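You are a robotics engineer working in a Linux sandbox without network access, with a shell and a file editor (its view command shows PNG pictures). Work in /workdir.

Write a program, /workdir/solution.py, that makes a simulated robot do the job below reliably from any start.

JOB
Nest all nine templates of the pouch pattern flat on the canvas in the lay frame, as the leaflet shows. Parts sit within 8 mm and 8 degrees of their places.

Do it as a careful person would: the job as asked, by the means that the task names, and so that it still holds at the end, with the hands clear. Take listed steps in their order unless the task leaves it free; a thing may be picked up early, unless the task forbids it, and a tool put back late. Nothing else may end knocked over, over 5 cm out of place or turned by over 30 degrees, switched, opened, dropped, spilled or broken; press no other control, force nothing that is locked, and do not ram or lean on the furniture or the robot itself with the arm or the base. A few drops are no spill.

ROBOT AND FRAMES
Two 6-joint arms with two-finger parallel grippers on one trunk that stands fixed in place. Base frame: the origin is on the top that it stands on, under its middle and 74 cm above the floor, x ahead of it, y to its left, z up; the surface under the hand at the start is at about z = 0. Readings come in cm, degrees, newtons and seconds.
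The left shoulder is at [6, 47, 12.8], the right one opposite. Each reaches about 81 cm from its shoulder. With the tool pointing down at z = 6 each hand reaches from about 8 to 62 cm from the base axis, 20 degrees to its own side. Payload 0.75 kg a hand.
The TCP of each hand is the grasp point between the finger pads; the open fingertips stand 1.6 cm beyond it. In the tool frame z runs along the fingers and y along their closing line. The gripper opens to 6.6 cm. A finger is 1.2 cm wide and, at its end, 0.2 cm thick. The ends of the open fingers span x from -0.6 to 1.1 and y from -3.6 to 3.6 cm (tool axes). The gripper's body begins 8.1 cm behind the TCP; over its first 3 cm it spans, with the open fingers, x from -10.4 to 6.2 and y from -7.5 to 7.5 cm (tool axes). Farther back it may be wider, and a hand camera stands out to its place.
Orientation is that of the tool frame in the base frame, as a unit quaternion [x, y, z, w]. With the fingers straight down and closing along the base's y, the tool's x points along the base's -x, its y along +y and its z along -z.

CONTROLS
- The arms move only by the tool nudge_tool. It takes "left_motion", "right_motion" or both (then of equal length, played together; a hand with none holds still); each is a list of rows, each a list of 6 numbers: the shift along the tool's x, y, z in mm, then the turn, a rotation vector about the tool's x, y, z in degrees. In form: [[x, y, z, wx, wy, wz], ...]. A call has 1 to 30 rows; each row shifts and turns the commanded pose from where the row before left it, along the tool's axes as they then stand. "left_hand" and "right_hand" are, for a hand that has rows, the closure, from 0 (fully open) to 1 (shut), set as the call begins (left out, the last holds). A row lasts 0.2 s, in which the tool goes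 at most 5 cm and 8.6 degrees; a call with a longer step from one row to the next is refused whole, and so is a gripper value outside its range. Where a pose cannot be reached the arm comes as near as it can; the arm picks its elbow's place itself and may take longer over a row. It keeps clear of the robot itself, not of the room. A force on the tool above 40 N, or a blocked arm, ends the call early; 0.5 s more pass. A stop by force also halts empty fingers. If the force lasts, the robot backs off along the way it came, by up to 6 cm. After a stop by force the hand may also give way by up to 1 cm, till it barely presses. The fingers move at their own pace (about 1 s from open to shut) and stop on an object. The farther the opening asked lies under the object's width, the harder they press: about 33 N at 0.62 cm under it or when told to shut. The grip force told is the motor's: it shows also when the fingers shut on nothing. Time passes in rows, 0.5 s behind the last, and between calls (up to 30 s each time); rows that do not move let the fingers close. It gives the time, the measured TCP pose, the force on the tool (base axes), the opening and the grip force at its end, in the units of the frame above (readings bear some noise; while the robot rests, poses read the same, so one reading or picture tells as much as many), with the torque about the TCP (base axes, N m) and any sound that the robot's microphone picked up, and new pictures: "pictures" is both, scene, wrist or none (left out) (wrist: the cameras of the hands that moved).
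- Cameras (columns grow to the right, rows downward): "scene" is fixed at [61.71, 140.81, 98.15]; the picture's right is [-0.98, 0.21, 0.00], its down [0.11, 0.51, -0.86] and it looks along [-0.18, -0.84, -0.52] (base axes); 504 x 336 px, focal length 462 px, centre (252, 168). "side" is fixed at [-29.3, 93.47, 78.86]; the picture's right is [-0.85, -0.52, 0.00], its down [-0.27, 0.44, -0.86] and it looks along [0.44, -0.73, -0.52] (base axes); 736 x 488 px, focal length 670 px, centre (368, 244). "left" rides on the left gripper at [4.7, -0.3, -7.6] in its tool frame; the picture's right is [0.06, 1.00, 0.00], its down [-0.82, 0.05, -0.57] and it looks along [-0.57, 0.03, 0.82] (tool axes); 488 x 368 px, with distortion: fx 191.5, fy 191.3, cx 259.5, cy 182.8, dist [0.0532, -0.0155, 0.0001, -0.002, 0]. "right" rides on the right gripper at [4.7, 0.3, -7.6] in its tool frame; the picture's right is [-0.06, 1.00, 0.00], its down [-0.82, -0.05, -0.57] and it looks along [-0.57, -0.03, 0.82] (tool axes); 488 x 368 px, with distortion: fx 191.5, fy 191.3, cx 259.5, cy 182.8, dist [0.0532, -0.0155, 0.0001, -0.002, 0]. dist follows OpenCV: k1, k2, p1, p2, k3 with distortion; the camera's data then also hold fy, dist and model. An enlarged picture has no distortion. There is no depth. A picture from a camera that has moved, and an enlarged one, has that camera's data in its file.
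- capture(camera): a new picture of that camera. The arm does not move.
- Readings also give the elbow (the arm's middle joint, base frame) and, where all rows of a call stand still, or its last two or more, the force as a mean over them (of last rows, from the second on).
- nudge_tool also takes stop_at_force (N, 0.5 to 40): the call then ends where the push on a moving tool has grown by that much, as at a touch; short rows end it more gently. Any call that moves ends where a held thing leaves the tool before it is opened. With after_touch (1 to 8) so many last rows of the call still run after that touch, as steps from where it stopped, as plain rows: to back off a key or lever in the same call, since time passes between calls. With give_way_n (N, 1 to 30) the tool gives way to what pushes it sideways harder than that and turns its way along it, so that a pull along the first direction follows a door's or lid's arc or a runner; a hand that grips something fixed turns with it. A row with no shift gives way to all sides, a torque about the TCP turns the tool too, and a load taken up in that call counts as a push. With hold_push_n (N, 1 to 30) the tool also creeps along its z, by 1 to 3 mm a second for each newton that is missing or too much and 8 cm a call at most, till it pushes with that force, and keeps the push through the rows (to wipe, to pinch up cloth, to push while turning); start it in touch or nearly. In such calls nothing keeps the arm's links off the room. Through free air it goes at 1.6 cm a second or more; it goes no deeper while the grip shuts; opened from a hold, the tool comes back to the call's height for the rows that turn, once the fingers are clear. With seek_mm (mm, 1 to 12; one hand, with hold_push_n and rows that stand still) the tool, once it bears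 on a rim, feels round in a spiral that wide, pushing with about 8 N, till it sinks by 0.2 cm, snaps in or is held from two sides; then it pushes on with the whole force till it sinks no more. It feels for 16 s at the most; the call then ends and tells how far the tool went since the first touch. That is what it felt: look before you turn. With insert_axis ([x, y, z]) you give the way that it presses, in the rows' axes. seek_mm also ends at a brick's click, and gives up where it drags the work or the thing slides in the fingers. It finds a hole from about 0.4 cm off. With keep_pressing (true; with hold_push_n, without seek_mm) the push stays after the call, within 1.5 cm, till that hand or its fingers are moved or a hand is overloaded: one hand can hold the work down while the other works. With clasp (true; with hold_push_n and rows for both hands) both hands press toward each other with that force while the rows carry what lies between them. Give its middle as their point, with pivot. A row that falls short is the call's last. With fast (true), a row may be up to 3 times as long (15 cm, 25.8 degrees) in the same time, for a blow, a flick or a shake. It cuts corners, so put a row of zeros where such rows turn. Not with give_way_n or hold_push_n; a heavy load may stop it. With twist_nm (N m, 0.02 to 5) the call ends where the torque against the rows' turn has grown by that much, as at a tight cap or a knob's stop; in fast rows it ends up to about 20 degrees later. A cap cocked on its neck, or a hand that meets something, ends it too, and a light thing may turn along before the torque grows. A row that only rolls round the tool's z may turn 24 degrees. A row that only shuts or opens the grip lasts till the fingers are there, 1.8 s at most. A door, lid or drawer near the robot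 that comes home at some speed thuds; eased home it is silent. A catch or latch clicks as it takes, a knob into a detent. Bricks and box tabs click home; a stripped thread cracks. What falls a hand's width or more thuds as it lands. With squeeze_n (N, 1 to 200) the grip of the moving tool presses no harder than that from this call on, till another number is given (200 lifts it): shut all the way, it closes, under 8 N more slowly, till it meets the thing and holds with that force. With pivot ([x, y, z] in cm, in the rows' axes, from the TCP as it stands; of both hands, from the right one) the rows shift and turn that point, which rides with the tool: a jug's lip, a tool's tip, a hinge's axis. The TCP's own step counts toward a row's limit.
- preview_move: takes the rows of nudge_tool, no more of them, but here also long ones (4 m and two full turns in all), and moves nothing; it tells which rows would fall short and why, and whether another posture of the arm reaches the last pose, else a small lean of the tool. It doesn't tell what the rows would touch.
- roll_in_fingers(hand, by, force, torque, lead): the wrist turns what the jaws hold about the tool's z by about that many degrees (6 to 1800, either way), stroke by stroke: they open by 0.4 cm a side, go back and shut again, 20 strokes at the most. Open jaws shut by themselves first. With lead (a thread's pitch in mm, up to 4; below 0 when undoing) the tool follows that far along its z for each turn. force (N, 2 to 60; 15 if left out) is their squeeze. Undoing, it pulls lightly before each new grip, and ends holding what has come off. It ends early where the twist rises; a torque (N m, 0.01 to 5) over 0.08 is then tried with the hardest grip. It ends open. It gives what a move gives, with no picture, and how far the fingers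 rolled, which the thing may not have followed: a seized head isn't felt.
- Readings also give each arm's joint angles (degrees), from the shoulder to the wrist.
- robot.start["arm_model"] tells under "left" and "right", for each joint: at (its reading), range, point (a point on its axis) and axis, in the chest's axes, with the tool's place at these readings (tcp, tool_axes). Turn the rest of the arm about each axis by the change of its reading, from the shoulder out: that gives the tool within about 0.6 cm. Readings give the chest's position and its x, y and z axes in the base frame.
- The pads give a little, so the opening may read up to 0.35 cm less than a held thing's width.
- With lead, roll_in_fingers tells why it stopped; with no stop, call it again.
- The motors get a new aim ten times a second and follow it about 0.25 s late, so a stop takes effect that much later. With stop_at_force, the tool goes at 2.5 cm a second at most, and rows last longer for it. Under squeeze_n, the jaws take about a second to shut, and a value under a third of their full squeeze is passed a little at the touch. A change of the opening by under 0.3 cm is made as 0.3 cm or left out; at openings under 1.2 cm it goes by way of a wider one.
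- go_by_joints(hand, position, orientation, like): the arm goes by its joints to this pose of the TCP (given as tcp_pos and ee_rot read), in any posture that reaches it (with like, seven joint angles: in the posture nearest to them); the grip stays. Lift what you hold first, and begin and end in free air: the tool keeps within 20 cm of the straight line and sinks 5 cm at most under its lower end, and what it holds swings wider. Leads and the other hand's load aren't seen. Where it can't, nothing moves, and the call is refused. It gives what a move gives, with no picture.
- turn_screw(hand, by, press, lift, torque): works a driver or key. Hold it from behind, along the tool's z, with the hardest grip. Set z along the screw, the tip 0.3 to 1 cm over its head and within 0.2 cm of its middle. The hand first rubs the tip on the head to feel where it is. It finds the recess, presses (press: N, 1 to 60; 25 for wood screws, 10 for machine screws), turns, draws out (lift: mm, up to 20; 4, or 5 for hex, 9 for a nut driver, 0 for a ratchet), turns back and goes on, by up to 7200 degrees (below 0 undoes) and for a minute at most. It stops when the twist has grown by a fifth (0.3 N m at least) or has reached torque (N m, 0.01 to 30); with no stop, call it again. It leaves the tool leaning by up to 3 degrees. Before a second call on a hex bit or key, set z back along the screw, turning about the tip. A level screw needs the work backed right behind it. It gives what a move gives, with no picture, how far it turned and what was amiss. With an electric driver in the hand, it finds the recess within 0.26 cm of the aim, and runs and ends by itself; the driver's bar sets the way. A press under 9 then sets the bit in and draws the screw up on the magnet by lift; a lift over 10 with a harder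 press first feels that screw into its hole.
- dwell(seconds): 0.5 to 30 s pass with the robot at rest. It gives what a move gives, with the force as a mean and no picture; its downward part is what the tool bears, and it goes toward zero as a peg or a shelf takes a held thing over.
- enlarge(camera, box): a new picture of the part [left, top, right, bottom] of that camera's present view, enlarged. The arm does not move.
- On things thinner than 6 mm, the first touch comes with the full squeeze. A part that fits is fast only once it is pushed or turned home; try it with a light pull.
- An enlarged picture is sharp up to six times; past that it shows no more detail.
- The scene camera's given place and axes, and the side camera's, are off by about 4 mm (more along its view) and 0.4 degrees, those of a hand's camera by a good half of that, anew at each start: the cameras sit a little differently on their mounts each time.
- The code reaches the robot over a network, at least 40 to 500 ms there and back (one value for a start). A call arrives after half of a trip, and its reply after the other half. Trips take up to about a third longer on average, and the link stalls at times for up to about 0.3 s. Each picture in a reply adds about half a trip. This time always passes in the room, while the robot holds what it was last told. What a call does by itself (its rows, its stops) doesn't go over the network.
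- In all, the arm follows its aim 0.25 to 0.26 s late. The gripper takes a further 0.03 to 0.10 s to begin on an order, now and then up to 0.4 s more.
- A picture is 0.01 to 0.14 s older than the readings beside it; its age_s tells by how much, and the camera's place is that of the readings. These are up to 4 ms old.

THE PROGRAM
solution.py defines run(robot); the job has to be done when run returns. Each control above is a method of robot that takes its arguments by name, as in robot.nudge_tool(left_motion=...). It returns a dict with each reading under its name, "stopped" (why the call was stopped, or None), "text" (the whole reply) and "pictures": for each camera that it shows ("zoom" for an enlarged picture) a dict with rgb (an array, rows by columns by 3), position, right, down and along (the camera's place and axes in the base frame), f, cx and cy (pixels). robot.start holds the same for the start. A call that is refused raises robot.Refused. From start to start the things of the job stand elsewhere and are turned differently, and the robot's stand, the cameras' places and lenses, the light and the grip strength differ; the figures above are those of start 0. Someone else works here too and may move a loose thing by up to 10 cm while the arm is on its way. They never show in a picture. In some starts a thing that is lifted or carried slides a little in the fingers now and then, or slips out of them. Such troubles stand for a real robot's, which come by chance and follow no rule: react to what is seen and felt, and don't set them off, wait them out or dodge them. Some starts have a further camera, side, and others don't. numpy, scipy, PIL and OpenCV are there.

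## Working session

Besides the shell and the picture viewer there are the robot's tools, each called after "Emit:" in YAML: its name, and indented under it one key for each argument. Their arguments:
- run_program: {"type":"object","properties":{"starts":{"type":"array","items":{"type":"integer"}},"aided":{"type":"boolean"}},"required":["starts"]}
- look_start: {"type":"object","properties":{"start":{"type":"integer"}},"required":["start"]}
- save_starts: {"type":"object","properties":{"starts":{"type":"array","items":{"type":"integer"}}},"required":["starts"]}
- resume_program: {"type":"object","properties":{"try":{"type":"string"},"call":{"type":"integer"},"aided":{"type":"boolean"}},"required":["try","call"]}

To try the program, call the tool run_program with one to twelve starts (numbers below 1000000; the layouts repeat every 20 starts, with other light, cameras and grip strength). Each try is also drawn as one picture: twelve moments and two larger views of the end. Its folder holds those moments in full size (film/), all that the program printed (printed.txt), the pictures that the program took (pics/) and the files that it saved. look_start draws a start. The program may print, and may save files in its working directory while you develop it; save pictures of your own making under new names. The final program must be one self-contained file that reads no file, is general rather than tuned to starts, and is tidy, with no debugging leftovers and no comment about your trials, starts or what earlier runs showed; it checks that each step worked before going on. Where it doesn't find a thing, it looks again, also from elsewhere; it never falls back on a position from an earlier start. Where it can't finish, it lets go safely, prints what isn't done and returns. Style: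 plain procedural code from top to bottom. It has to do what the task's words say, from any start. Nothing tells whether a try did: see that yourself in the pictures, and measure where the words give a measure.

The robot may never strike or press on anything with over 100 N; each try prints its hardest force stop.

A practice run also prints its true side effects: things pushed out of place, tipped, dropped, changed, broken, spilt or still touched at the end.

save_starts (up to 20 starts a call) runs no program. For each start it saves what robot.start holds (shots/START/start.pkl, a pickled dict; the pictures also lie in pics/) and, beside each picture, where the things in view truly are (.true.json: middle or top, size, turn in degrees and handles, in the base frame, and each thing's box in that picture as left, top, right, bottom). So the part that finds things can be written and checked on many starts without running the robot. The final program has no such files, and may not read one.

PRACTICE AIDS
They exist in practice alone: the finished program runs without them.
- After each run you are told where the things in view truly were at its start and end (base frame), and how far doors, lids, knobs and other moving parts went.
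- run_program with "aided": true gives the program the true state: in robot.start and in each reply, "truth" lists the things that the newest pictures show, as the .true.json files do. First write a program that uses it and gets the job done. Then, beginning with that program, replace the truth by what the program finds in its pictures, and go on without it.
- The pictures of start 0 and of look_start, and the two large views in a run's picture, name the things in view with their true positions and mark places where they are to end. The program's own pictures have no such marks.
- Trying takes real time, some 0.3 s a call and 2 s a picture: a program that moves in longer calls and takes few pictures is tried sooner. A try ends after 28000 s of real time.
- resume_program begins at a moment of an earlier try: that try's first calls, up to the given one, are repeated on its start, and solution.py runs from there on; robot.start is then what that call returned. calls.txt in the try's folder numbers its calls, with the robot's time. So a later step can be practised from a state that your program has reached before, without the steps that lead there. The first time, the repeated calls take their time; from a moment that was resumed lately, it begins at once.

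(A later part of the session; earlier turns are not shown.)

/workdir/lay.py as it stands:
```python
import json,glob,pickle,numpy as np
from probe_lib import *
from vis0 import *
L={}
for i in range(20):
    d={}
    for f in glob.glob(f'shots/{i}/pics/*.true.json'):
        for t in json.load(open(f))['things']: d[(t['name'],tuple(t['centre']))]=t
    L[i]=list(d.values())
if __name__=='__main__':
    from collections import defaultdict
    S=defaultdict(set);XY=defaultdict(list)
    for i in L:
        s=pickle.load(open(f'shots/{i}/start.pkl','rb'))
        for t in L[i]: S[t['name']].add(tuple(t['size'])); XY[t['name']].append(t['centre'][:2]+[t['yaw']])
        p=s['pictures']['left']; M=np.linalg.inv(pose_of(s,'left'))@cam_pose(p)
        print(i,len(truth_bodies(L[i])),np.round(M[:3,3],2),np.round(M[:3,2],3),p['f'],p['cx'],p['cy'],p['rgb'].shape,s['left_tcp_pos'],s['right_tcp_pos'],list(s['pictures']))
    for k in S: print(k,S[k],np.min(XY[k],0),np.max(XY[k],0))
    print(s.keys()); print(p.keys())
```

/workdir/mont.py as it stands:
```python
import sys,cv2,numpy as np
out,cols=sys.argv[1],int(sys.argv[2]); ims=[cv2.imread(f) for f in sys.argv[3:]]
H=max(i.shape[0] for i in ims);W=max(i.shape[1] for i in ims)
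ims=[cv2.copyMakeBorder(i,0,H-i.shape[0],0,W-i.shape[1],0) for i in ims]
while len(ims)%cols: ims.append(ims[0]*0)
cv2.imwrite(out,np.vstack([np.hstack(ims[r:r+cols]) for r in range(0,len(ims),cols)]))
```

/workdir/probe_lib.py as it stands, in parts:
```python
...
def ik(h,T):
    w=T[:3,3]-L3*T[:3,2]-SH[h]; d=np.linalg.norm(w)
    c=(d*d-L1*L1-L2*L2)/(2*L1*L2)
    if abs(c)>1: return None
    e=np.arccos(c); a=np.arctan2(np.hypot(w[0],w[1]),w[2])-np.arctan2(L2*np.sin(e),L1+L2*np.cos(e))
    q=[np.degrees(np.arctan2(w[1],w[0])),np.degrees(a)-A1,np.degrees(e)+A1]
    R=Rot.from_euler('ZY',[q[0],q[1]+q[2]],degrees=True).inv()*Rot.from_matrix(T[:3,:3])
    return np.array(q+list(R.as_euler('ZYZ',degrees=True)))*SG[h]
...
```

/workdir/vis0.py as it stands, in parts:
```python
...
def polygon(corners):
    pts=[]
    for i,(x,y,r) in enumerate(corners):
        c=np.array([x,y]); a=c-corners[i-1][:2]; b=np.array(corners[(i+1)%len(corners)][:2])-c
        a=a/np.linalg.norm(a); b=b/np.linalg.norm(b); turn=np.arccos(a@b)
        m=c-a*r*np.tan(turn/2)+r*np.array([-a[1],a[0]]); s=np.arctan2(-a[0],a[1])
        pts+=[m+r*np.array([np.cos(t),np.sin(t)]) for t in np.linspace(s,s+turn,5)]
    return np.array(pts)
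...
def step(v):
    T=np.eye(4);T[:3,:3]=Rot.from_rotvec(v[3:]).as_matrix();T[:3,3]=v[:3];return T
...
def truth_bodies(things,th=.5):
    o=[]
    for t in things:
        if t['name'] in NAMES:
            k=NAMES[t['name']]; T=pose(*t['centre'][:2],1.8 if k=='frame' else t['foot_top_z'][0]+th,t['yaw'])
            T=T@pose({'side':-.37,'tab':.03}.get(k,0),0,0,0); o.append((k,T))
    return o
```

View /workdir/tmp/m.png

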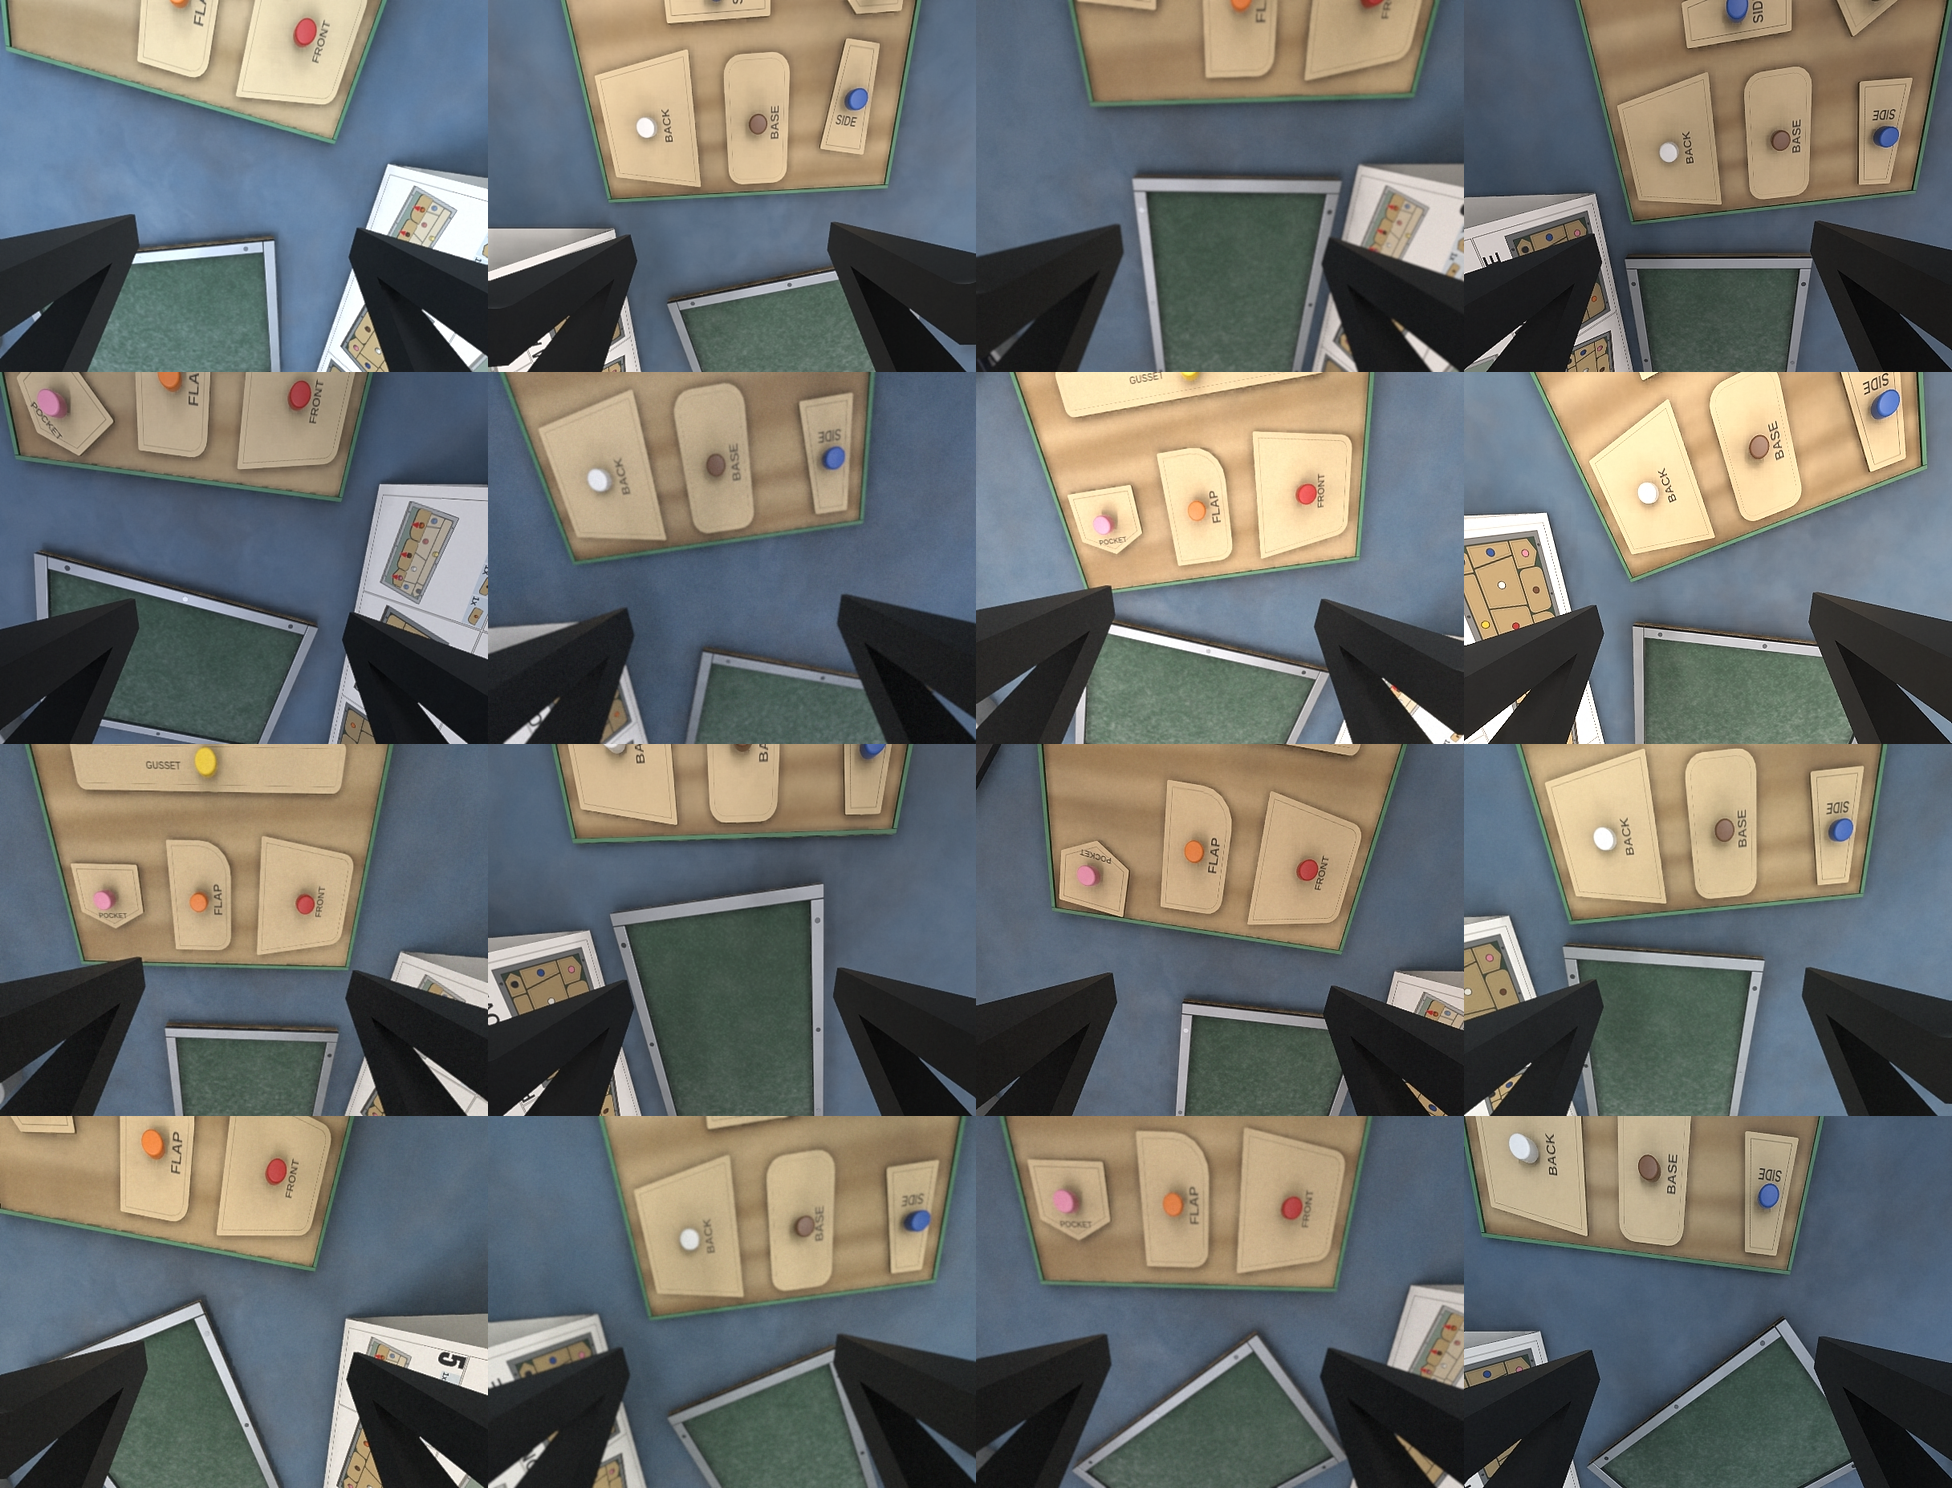

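View /workdir/tmp/s.png

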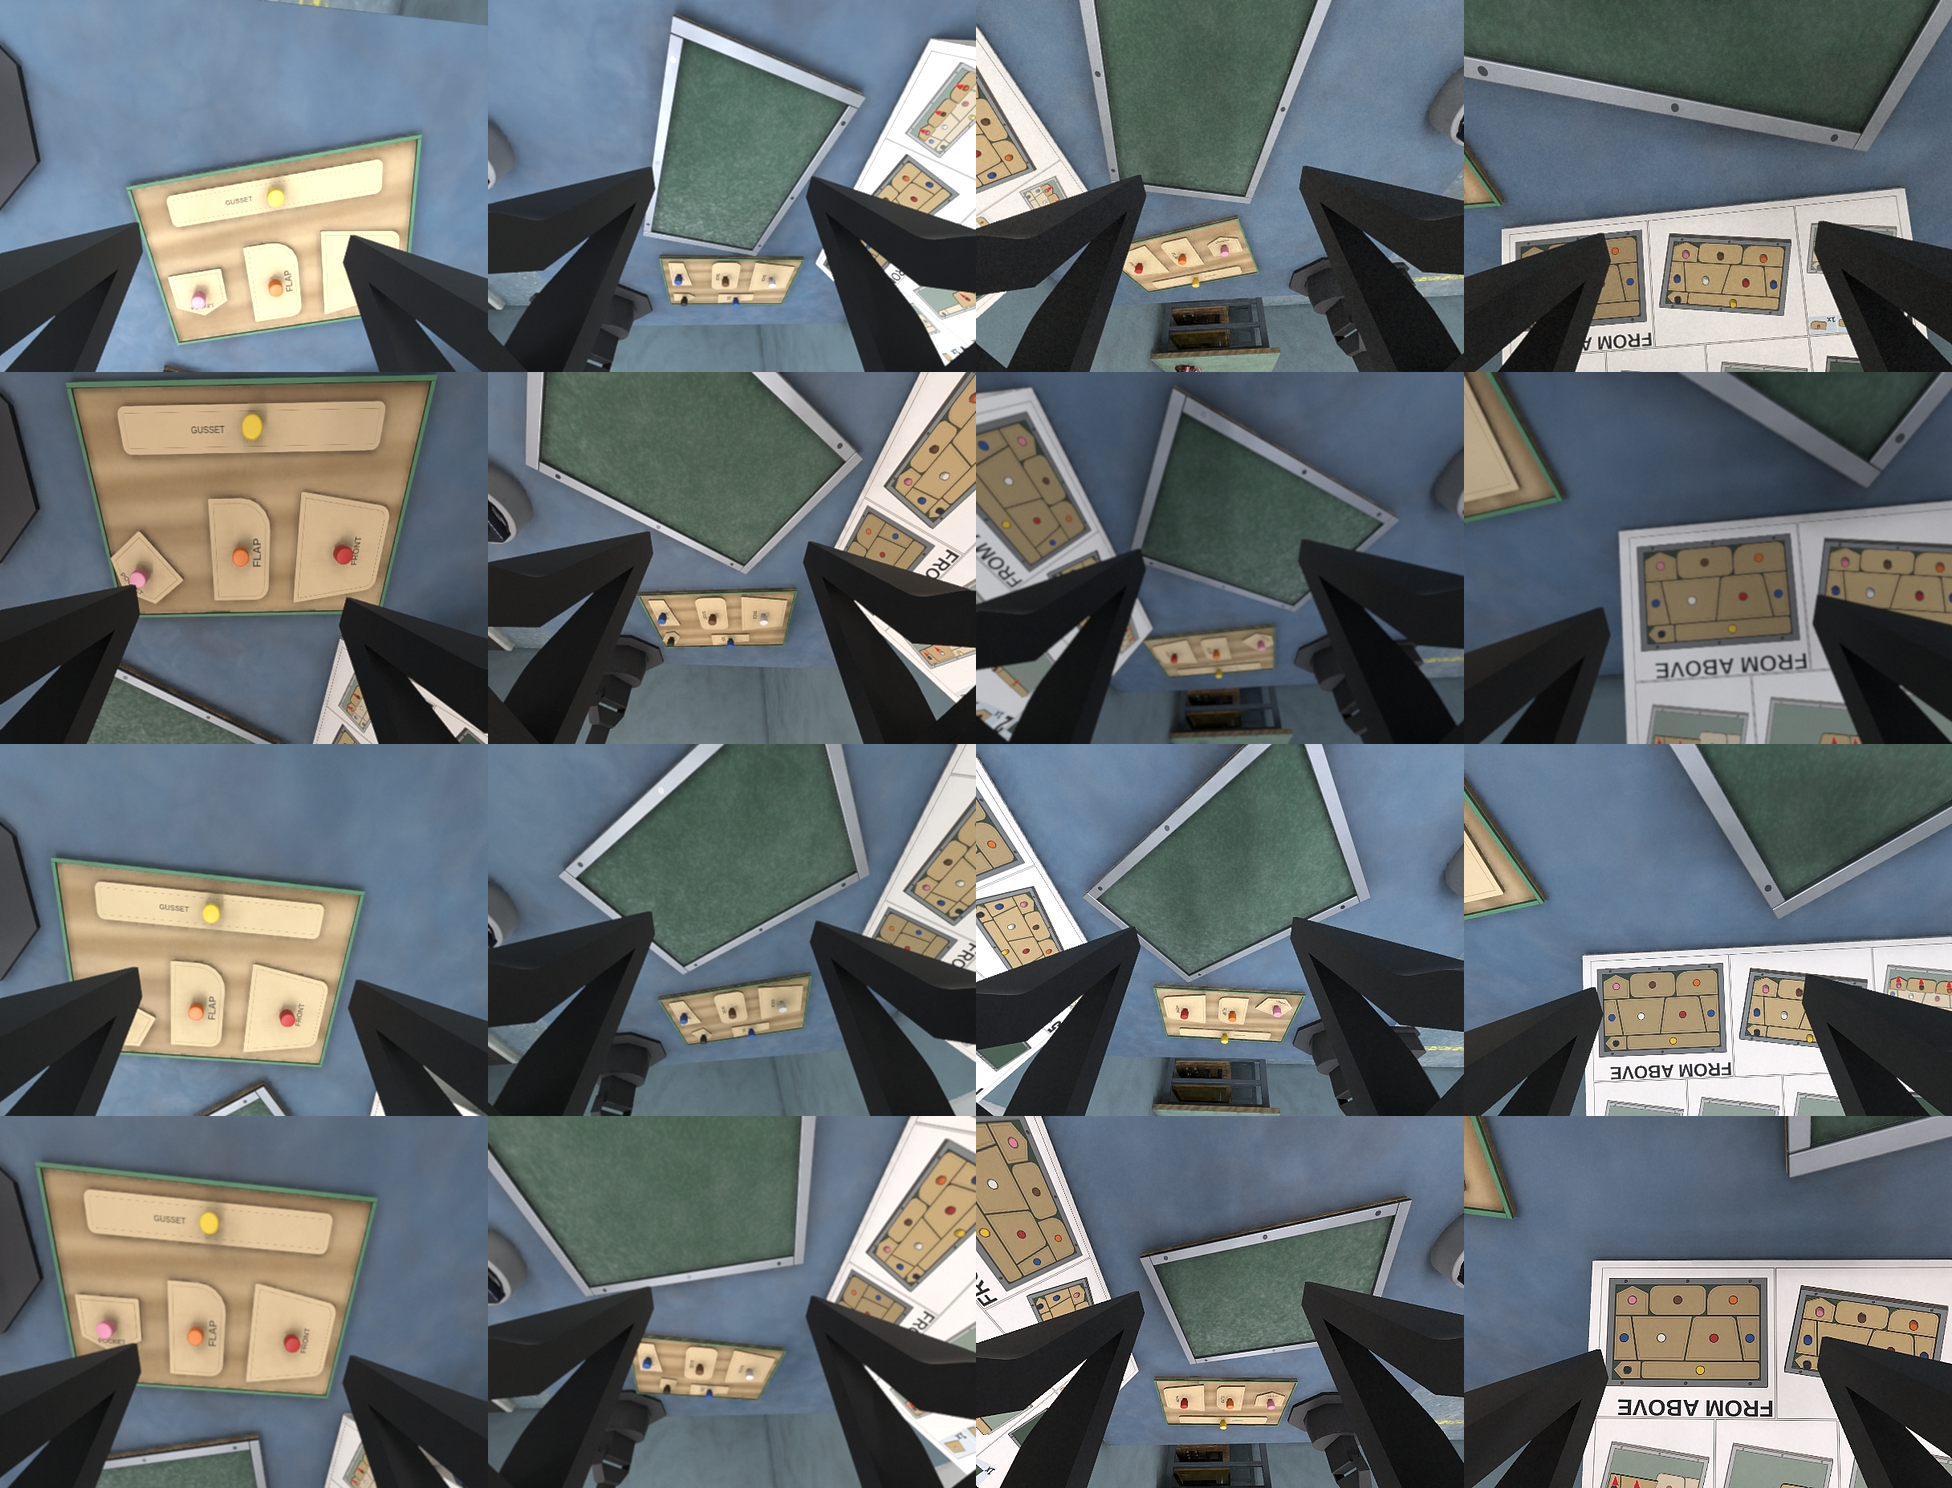

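```bash
cd /workdir; python mont.py tmp/m.png 4 $(for s in 1 2 3 5; do echo runs/007_start$s/z_{left,right}_fing.png; done); python - <<'E'
import cv2,numpy as np
ims=[]
for f in ['runs/006_start0/z_after.png','runs/006_start0/z_over.png']:
    im=cv2.imread(f); im=(255*(im/255.)**.6).astype(np.uint8); im=cv2.resize(im,None,fx=2,fy=2,interpolation=cv2.INTER_CUBIC)
    for x in range(0,488,20): cv2.line(im,(2*x,0),(2*x,8 if x%100 else 736),(0,255,255),1)
    for y in range(0,368,20): cv2.line(im,(0,2*y),(8 if y%100 else 976,2*y),(0,255,255),1)
    ims.append(im)
m=cv2.imread('tmp/m.png'); cv2.imwrite('tmp/m.png',np.vstack([m,np.hstack(ims)]))
E
```

```text
(no output)
```

View /workdir/tmp/m.png

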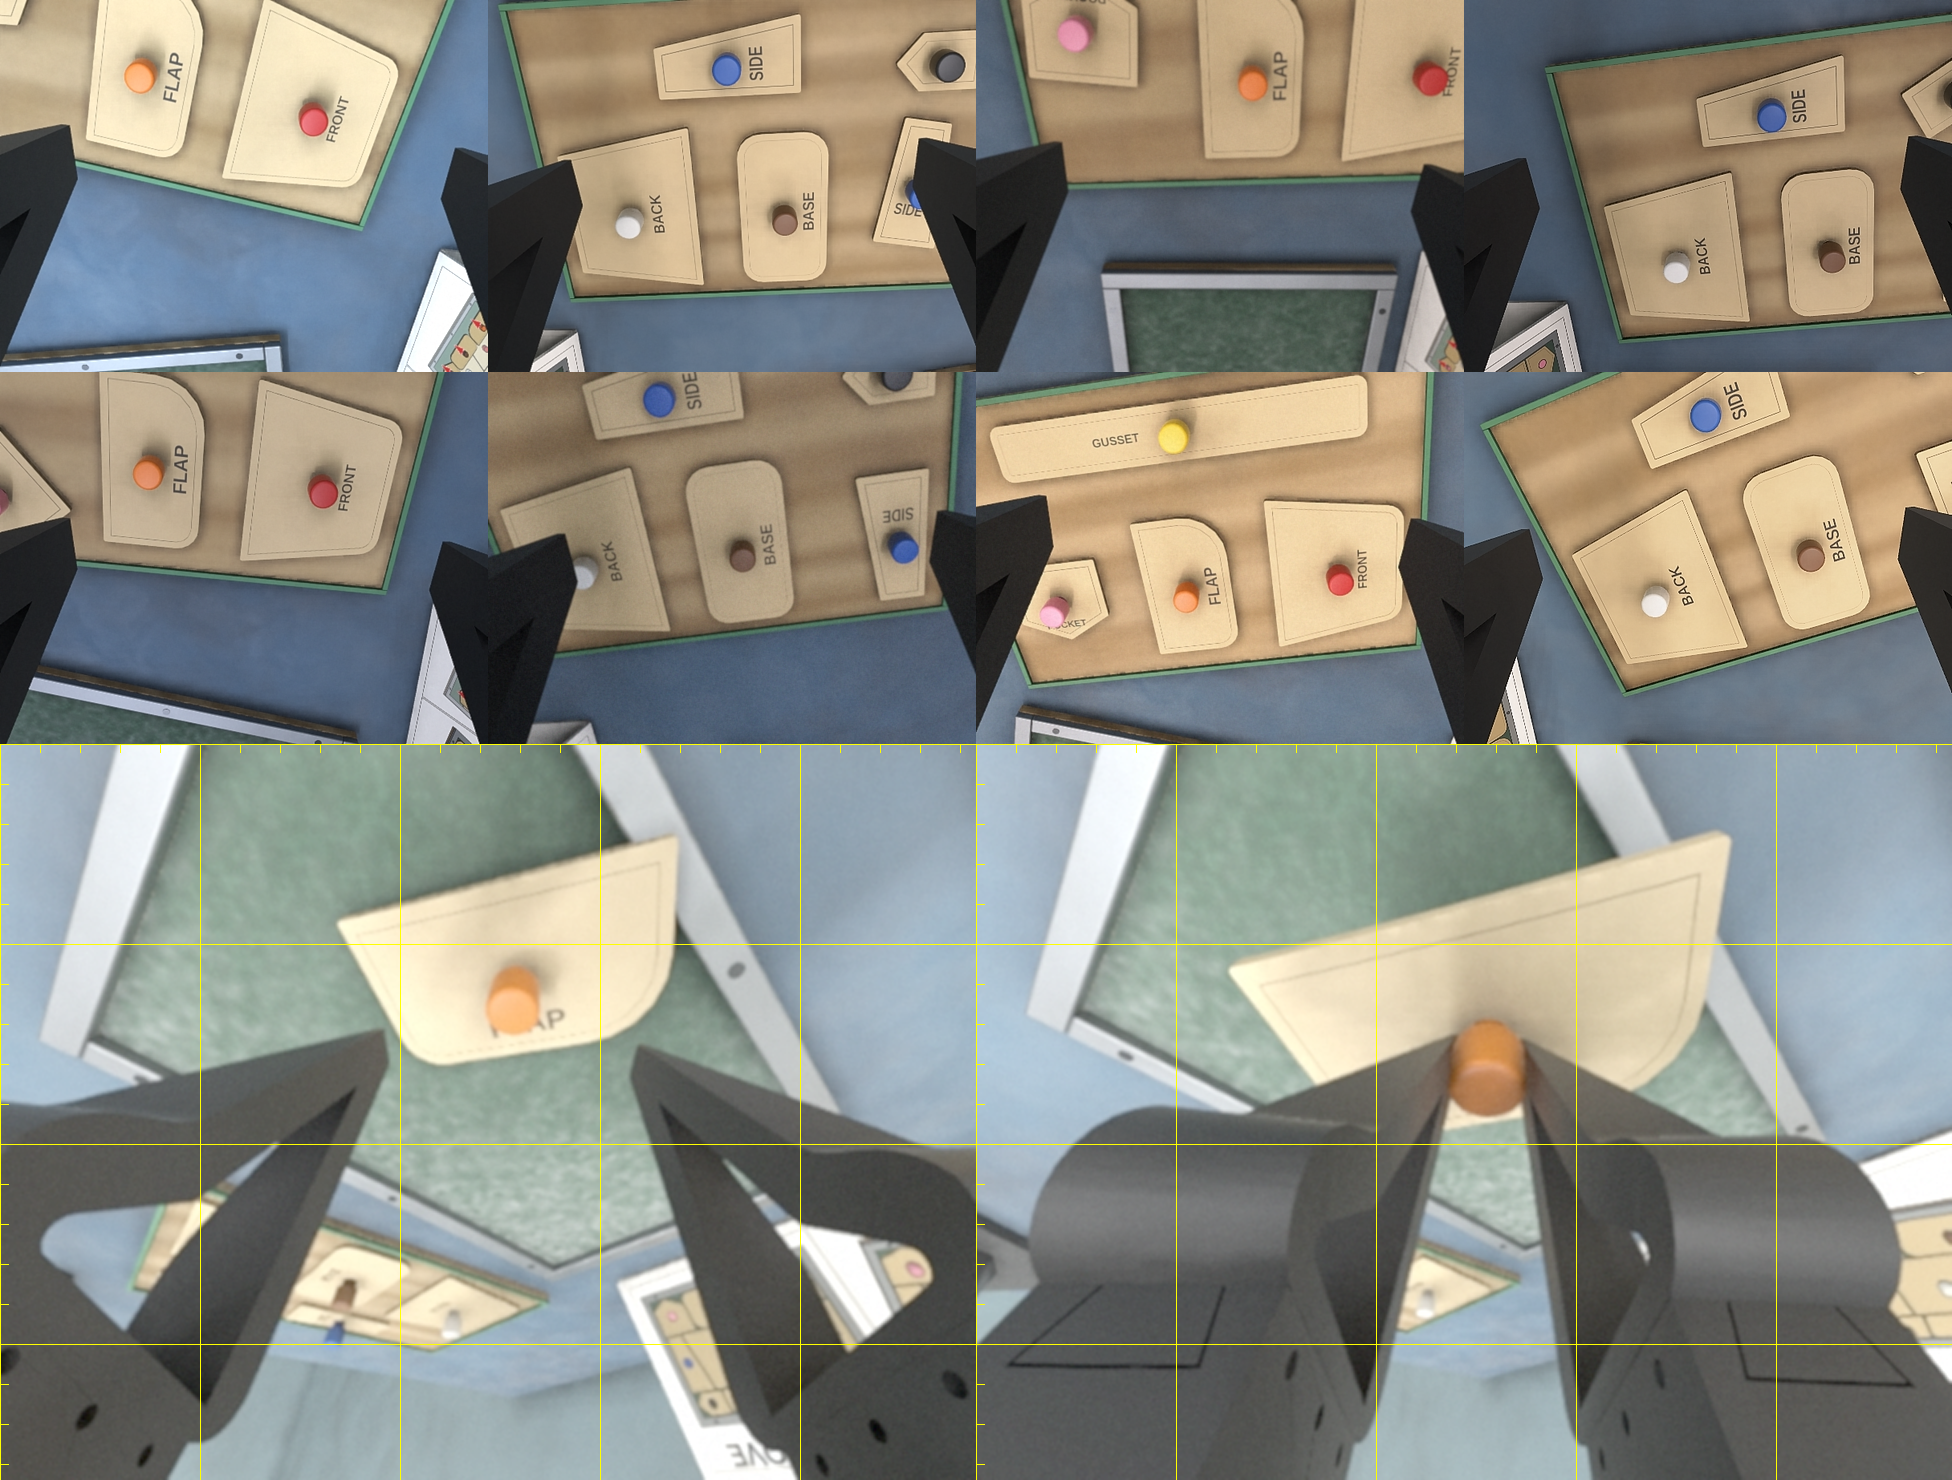

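```bash
cd /workdir; mkdir -p src; cat > src/a_geometry.py <<'E'
"""Nest the nine templates of the pouch pattern in the lay frame.

Lengths are in cm. Poses are 4 x 4 matrices. A template's origin is on its top
face under the knob; the frame's origin is in its middle, level with the rails.
"""
import cv2
import numpy as np
from numpy.linalg import inv, norm
from scipy.spatial.transform import Rotation

DEG = np.pi / 180

# ---------------------------------------------------------------- the things

# Corners of each outline as x, y, corner radius.
CORNERS = {
    "tab": [(-2.8, -1.8, .15), (1.2, -1.8, .15), (2.8, 0, .15), (1.2, 1.8, .15), (-2.8, 1.8, .15)],
    "gusset": [(-12, -1.8, .8), (12, -1.8, .8), (12, 1.8, .8), (-12, 1.8, .8)],
    "face": [(-4.3, -4.7, 1.4), (4.3, -4.7, 1.4), (5.9, 4.7, .15), (-5.9, 4.7, .15)],
    "side": [(-2, -4.7, .15), (2.8, -4.7, .15), (1.2, 4.7, .15), (-2, 4.7, .15)],
    "body": [(-6.3, -4.7, .15), (6.3, -4.7, .15), (4.7, 4.7, .15), (-4.7, 4.7, .15)],
    "pocket": [(-3.4, -1.4, .15), (0, -3.2, .15), (3.4, -1.4, .15), (3.4, 3.2, .15), (-3.4, 3.2, .15)],
    "sole": [(-5.9, -3.2, 1.6), (5.9, -3.2, 1.6), (5.9, 3.2, 1.6), (-5.9, 3.2, 1.6)],
    "flap": [(-5.4, -3.2, 1.6), (5.4, -3.2, 3.2), (5.4, 3.2, .15), (-5.4, 3.2, .15)],
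}
# The leaflet's lay in its order: x, y and turn in the frame, then the small
# shift toward the parts already laid that leaves room for the later ones.
LAY = {
    "tab": (12.1, 8.1, 0, (.1, .1)),
    "gusset": (-2.9, 8.1, 0, (0, .1)),
    "face": (-5.6, 1.4, 0, (0, .2)),
    "side 1": (-12.9, 1.4, 0, (0, .2)),
    "side 2": (12.9, 1.4, 180, (.1, .2)),
    "body": (5.2, 1.4, 0, (0, .2)),
    "pocket": (11.5, -6.7, 0, (.1, .05)),
    "sole": (2.0, -6.7, 0, (.2, .05)),
    "flap": (-9.5, -6.7, 0, (.1, .05)),
}
THICKNESS = .4
SEAM_INSET = .5
KNOB_RADIUS, KNOB_TOP = .9, 2.3
FRAME_INNER, FRAME_OUTER = np.array([15.1, 10.1]), np.array([16.5, 11.5])
RAIL_TOP, CANVAS = 1.8, 1.1

# ------------------------------------------------------------------ the robot

SHOULDER = {"left": np.array([6, 47, 12.8]), "right": np.array([6, -47, 12.8])}
UPPER_ARM, FOREARM, WRIST = np.hypot(30, 6), 30.0, 20.0
HANDS = tuple(SHOULDER)


# ------------------------------------------------------------------- geometry

def screw(step):
    """The pose for a shift and a rotation vector."""
    matrix = np.eye(4)
    matrix[:3, :3] = Rotation.from_rotvec(step[3:]).as_matrix()
    matrix[:3, 3] = step[:3]
    return matrix


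def unscrew(matrix):
    return np.r_[matrix[:3, 3], Rotation.from_matrix(matrix[:3, :3]).as_rotvec()]


def shift(x=0., y=0., z=0., yaw=0.):
    return screw([x, y, z, 0, 0, yaw * DEG])


def pointing(x, y, z, heading, pitch):
    """A tool pose with the fingers down, leaning toward the heading by pitch."""
    return shift(x, y, z, heading) @ screw([0, 0, 0, 0, (180 - pitch) * DEG, 0])


def yaw_of(matrix):
    return np.degrees(np.arctan2(-matrix[..., 0, 1], matrix[..., 1, 1]))


def wrap(degrees):
    return (degrees + 180) % 360 - 180


def carry(matrix, points):
    return points @ matrix[:3, :3].T + matrix[:3, 3]


def kind(name):
    return name.split()[0]


def outline(corners, inset=0.):
    """The polygon of a template, each corner an arc of four pieces."""
    points = []
    for i, (x, y, radius) in enumerate(corners):
        corner = np.array([x, y])
        before = corner - corners[i - 1][:2]
        after = corners[(i + 1) % len(corners)][:2] - corner
        before, after = before / norm(before), after / norm(after)
        turn = np.arccos(before @ after)
        radius = max(radius, inset + .01)
        middle = corner + radius * (np.array([-before[1], before[0]]) - before * np.tan(turn / 2))
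        angles = np.arctan2(-before[0], before[1]) + np.linspace(0, turn, 5)
        points += [(*(middle + (radius - inset) * np.array([np.cos(a), np.sin(a)])), 0) for a in angles]
    return np.array(points)


def rectangle(half):
    return np.array([(-1, -1, 0), (1, -1, 0), (1, 1, 0), (-1, 1, 0)]) * (*half, 0)


def outward(polygon):
    sides = np.roll(polygon, -1, axis=0) - polygon
    normals = np.cross(sides, (0, 0, 1))
    return normals / norm(normals, axis=1, keepdims=True)


def beyond(polygon, points):
    """How far points lie outside a convex polygon; below zero inside it."""
    normals = outward(polygon)[:, :2]
    return (points[..., :2] @ normals.T - (normals * polygon[:, :2]).sum(1)).max(-1)


def gap(moving, fixed, shifts):
    """The gap between two convex polygons, for each shift of the first."""
    axes = np.vstack([outward(fixed), -outward(moving)])[:, :2]
    apart = (moving[:, :2] @ axes.T).min(0) - (fixed[:, :2] @ axes.T).max(0)
    return (apart + shifts @ axes.T).max(1)


OUTLINE = {name: outline(corners) for name, corners in CORNERS.items()}


def turning(axis, angles):
    return Rotation.from_rotvec(np.multiply.outer(angles, np.eye(3)[axis])).as_matrix()


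def arm_angles(hand, tool):
    """Joint angles (radians) for tool poses; the elbow's is 0 out of reach."""
    x, y, z = (tool[..., :3, 3] - WRIST * tool[..., :3, 2] - SHOULDER[hand]).T
    bend = (x * x + y * y + z * z - UPPER_ARM ** 2 - FOREARM ** 2) / (2 * UPPER_ARM * FOREARM)
    elbow = np.arccos(np.clip(bend, -1, 1))
    waist = np.arctan2(y, x)
    shoulder = np.arctan2(np.hypot(x, y), z) - np.arctan2(FOREARM * np.sin(elbow), UPPER_ARM + FOREARM * np.cos(elbow))
    rest = turning(1, -shoulder - elbow) @ turning(2, -waist) @ tool[..., :3, :3]
    return np.stack([waist, shoulder, elbow, np.arctan2(rest[..., 1, 2], rest[..., 0, 2]),
                     np.arccos(np.clip(rest[..., 2, 2], -1, 1)), np.arctan2(rest[..., 2, 1], -rest[..., 2, 0])], -1)


def arm_pose(hand, angles):
    waist, shoulder, elbow, roll, pitch, spin = angles
    upper = turning(2, waist) @ turning(1, shoulder)
    lower = upper @ turning(1, elbow)
    tool = np.eye(4)
    tool[:3, :3] = lower @ turning(2, roll) @ turning(1, pitch) @ turning(2, spin)
    tool[:3, 3] = SHOULDER[hand] + UPPER_ARM * upper[:, 2] + FOREARM * lower[:, 2] + WRIST * tool[:3, 2]
    return tool
E
cat > t5.py <<'E'
exec(open('src/a_geometry.py').read())
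import lay,vis0,probe_lib as pl
T=pointing(40,0,5,-60,20); q=arm_angles('right',T); print(np.degrees(q),pl.ik('right',T),abs(arm_pose('right',q)-T).max())
HP=[(h,p) for h in range(0,360,10) for p in (-10,0,10,20,30,38)]
G=np.array([pointing(0,0,1.5,h,p)@shift(-.2,0,-.65) for h,p in HP]); HP=np.array(HP)
def ok(hand,T):
    o=True
    for dz in (0,4.5):
        q=np.degrees(arm_angles(hand,shift(z=dz)@T@G))
        o=o&(q[:,2]>22)&(q[:,2]<140)&(q[:,1]<77)&(q[:,4]>15)&(q[:,4]<121)&(abs(q[:,5])<165)&(abs(q[:,3])<165)
    return o
for i in range(20):
    tb=vis0.truth_bodies(lay.L[i],.4); F=[T for k,T in tb if k=='frame'][0]
    for flip in (0,180):
        out=[]
        for n,(x,y,a,_) in LAY.items():
            Q=F@shift(yaw=flip)@shift(x,y,-.3,a); best=99
            for k,T in tb:
                if k==kind(n):
                    for h in HANDS:
                        o=ok(h,T)&ok(h,Q)
                        if o.any(): best=min(best,abs(HP[o,1]).min())
            out.append(int(best))
        print(i,flip,out,max(out))
E
python t5.py
```

```text
[ 59.98040778  79.80361647   0.         -18.32290952 109.54556669
 115.2243704 ] None 1.2868829232476307
0 0 [38, 0, 0, 0, 20, 10, 30, 0, 0] 38
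0 180 [0, 20, 10, 10, 0, 0, 0, 10, 0] 20
1 0 [0, 0, 0, 20, 0, 0, 10, 10, 0] 20
1 180 [99, 0, 0, 0, 30, 10, 10, 0, 0] 99
2 0 [10, 0, 0, 38, 0, 10, 0, 10, 0] 38
2 180 [99, 0, 0, 0, 38, 30, 0, 38, 20] 99
3 0 [0, 0, 0, 20, 10, 10, 0, 30, 0] 30
3 180 [99, 0, 0, 20, 30, 20, 0, 0, 0] 99
4 0 [0, 20, 10, 10, 0, 0, 0, 10, 0] 20
4 180 [38, 0, 0, 0, 10, 0, 99, 0, 0] 99
5 0 [0, 10, 0, 20, 0, 0, 0, 20, 0] 20
5 180 [38, 0, 0, 0, 20, 10, 30, 0, 0] 38
6 0 [0, 0, 0, 30, 0, 10, 0, 0, 0] 30
6 180 [99, 0, 0, 0, 30, 30, 0, 30, 10] 99
7 0 [38, 0, 0, 0, 99, 30, 0, 30, 10] 99
7 180 [0, 0, 0, 99, 0, 0, 0, 0, 0] 99
8 0 [0, 20, 10, 20, 0, 0, 38, 0, 0] 38
8 180 [10, 20, 30, 0, 20, 0, 0, 10, 99] 99
9 0 [30, 0, 10, 0, 38, 20, 0, 20, 30] 38
9 180 [0, 10, 0, 38, 0, 0, 20, 0, 0] 38
10 0 [0, 20, 0, 99, 0, 0, 20, 0, 0] 99
10 180 [99, 0, 20, 0, 99, 20, 0, 30, 38] 99
11 0 [30, 0, 0, 0, 10, 10, 20, 0, 0] 30
11 180 [0, 0, 0, 0, 0, 0, 0, 20, 0] 20
12 0 [20, 0, 0, 0, 30, 20, 10, 30, 0] 30
12 180 [0, 0, 0, 38, 0, 0, 10, 0, 0] 38
13 0 [99, 0, 0, 0, 38, 20, 10, 0, 20] 99
13 180 [0, 20, 0, 38, 0, 0, 0, 10, 0] 38
14 0 [0, 20, 10, 10, 0, 0, 0, 0, 0] 20
14 180 [38, 0, 0, 0, 20, 0, 30, 0, 10] 38
15 0 [0, 20, 0, 30, 0, 0, 20, 0, 0] 30
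15 180 [20, 0, 20, 0, 20, 0, 0, 0, 38] 38
16 0 [0, 0, 0, 0, 10, 10, 0, 30, 0] 30
16 180 [30, 0, 0, 20, 10, 10, 10, 0, 0] 30
17 0 [10, 0, 0, 38, 0, 10, 10, 0, 0] 38
17 180 [38, 0, 0, 0, 38, 30, 10, 38, 20] 38
18 0 [0, 10, 0, 38, 0, 0, 0, 10, 0] 38
18 180 [99, 0, 0, 0, 38, 20, 10, 0, 10] 99
19 0 [99, 0, 0, 0, 30, 20, 0, 0, 0] 99
19 180 [0, 0, 0, 30, 0, 0, 0, 20, 0] 30
```

```bash
cd /workdir; cat > t6.py <<'E'
exec(open('src/a_geometry.py').read())
import pickle,vis0
# finger silhouette in ray space, from picked pixels
L=pickle.load(open('runs/006_start0/log.pkl','rb'))
p=[e[2] for e in L if e[0]=='pic' and e[1]=='after'][0]
R=np.array([[.06,-.8168,-.5738],[.9982,.0491,.0345],[0,-.5748,.8183]]); c=np.array([4.7,-.3,-7.6])
K=np.array([[p['f'],0,p['cx']],[0,p['fy'],p['cy']],[0,0,1]])
def ray(px):
    u=cv2.undistortPoints(np.array([[px]],float),K,np.array(p['dist']))[0,0]; d=R@[*u,1]; return np.round([d[0]/d[2],d[1]/d[2]],3)
for n,a in dict(openL=[(191,143),(194,160),(100,165),(25,180),(0,180),(150,265),(122,330)],openR=[(319,151),(316,166),(400,185),(455,203),(488,208),(345,260),(372,335)],
   shutL=[(236,146),(180,168),(140,185),(100,181),(60,190),(233,185),(215,260),(196,338)],shutR=[(275,149),(330,176),(370,196),(420,196),(445,210),(276,185),(286,260),(300,342)]).items():
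    print(n,[tuple(ray(q)) for q in a])
for h in (3.3,.85):
  for P in [(.72,h,1.62),(-.3,h,1.62),(-1,h,-3),(-.55,h,-.15),(1.6,h,-.85)]:
    print(h,P,[np.round([(P[0]-c[0])/(P[2]-c[2]),(s*P[1]-c[1])/(P[2]-c[2])],3) for s in (-1,1)])
E
python t6.py | sed 's/np.float64//g'
```

```text
openL [((-0.456), (-0.351)), ((-0.561), (-0.35)), ((-0.63), (-0.89)), ((-0.765), (-1.367)), ((-0.774), (-1.513)), ((-1.645), (-0.868)), ((-3.097), (-1.565))]
openR [((-0.46), (0.367)), ((-0.558), (0.373)), ((-0.665), (0.928)), ((-0.787), (1.353)), ((-0.816), (1.596)), ((-1.479), (0.837)), ((-3.108), (1.706))]
shutL [((-0.457), (-0.104)), ((-0.621), (-0.44)), ((-0.763), (-0.708)), ((-0.746), (-0.936)), ((-0.831), (-1.204)), ((-0.729), (-0.127)), ((-1.551), (-0.297)), ((-3.372), (-0.672))]
shutR [((-0.462), (0.116)), ((-0.624), (0.475)), ((-0.764), (0.779)), ((-0.743), (1.096)), ((-0.852), (1.326)), ((-0.712), (0.149)), ((-1.517), (0.325)), ((-3.458), (0.794))]
3.3 (0.72, 3.3, 1.62) [array([-0.432, -0.325]), array([-0.432,  0.39 ])]
3.3 (-0.3, 3.3, 1.62) [array([-0.542, -0.325]), array([-0.542,  0.39 ])]
3.3 (-1, 3.3, -3) [array([-1.239, -0.652]), array([-1.239,  0.783])]
3.3 (-0.55, 3.3, -0.15) [array([-0.705, -0.403]), array([-0.705,  0.483])]
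3.3 (1.6, 3.3, -0.85) [array([-0.459, -0.444]), array([-0.459,  0.533])]
0.85 (0.72, 0.85, 1.62) [array([-0.432, -0.06 ]), array([-0.432,  0.125])]
0.85 (-0.3, 0.85, 1.62) [array([-0.542, -0.06 ]), array([-0.542,  0.125])]
0.85 (-1, 0.85, -3) [array([-1.239, -0.12 ]), array([-1.239,  0.25 ])]
0.85 (-0.55, 0.85, -0.15) [array([-0.705, -0.074]), array([-0.705,  0.154])]
0.85 (1.6, 0.85, -0.85) [array([-0.459, -0.081]), array([-0.459,  0.17 ])]
```

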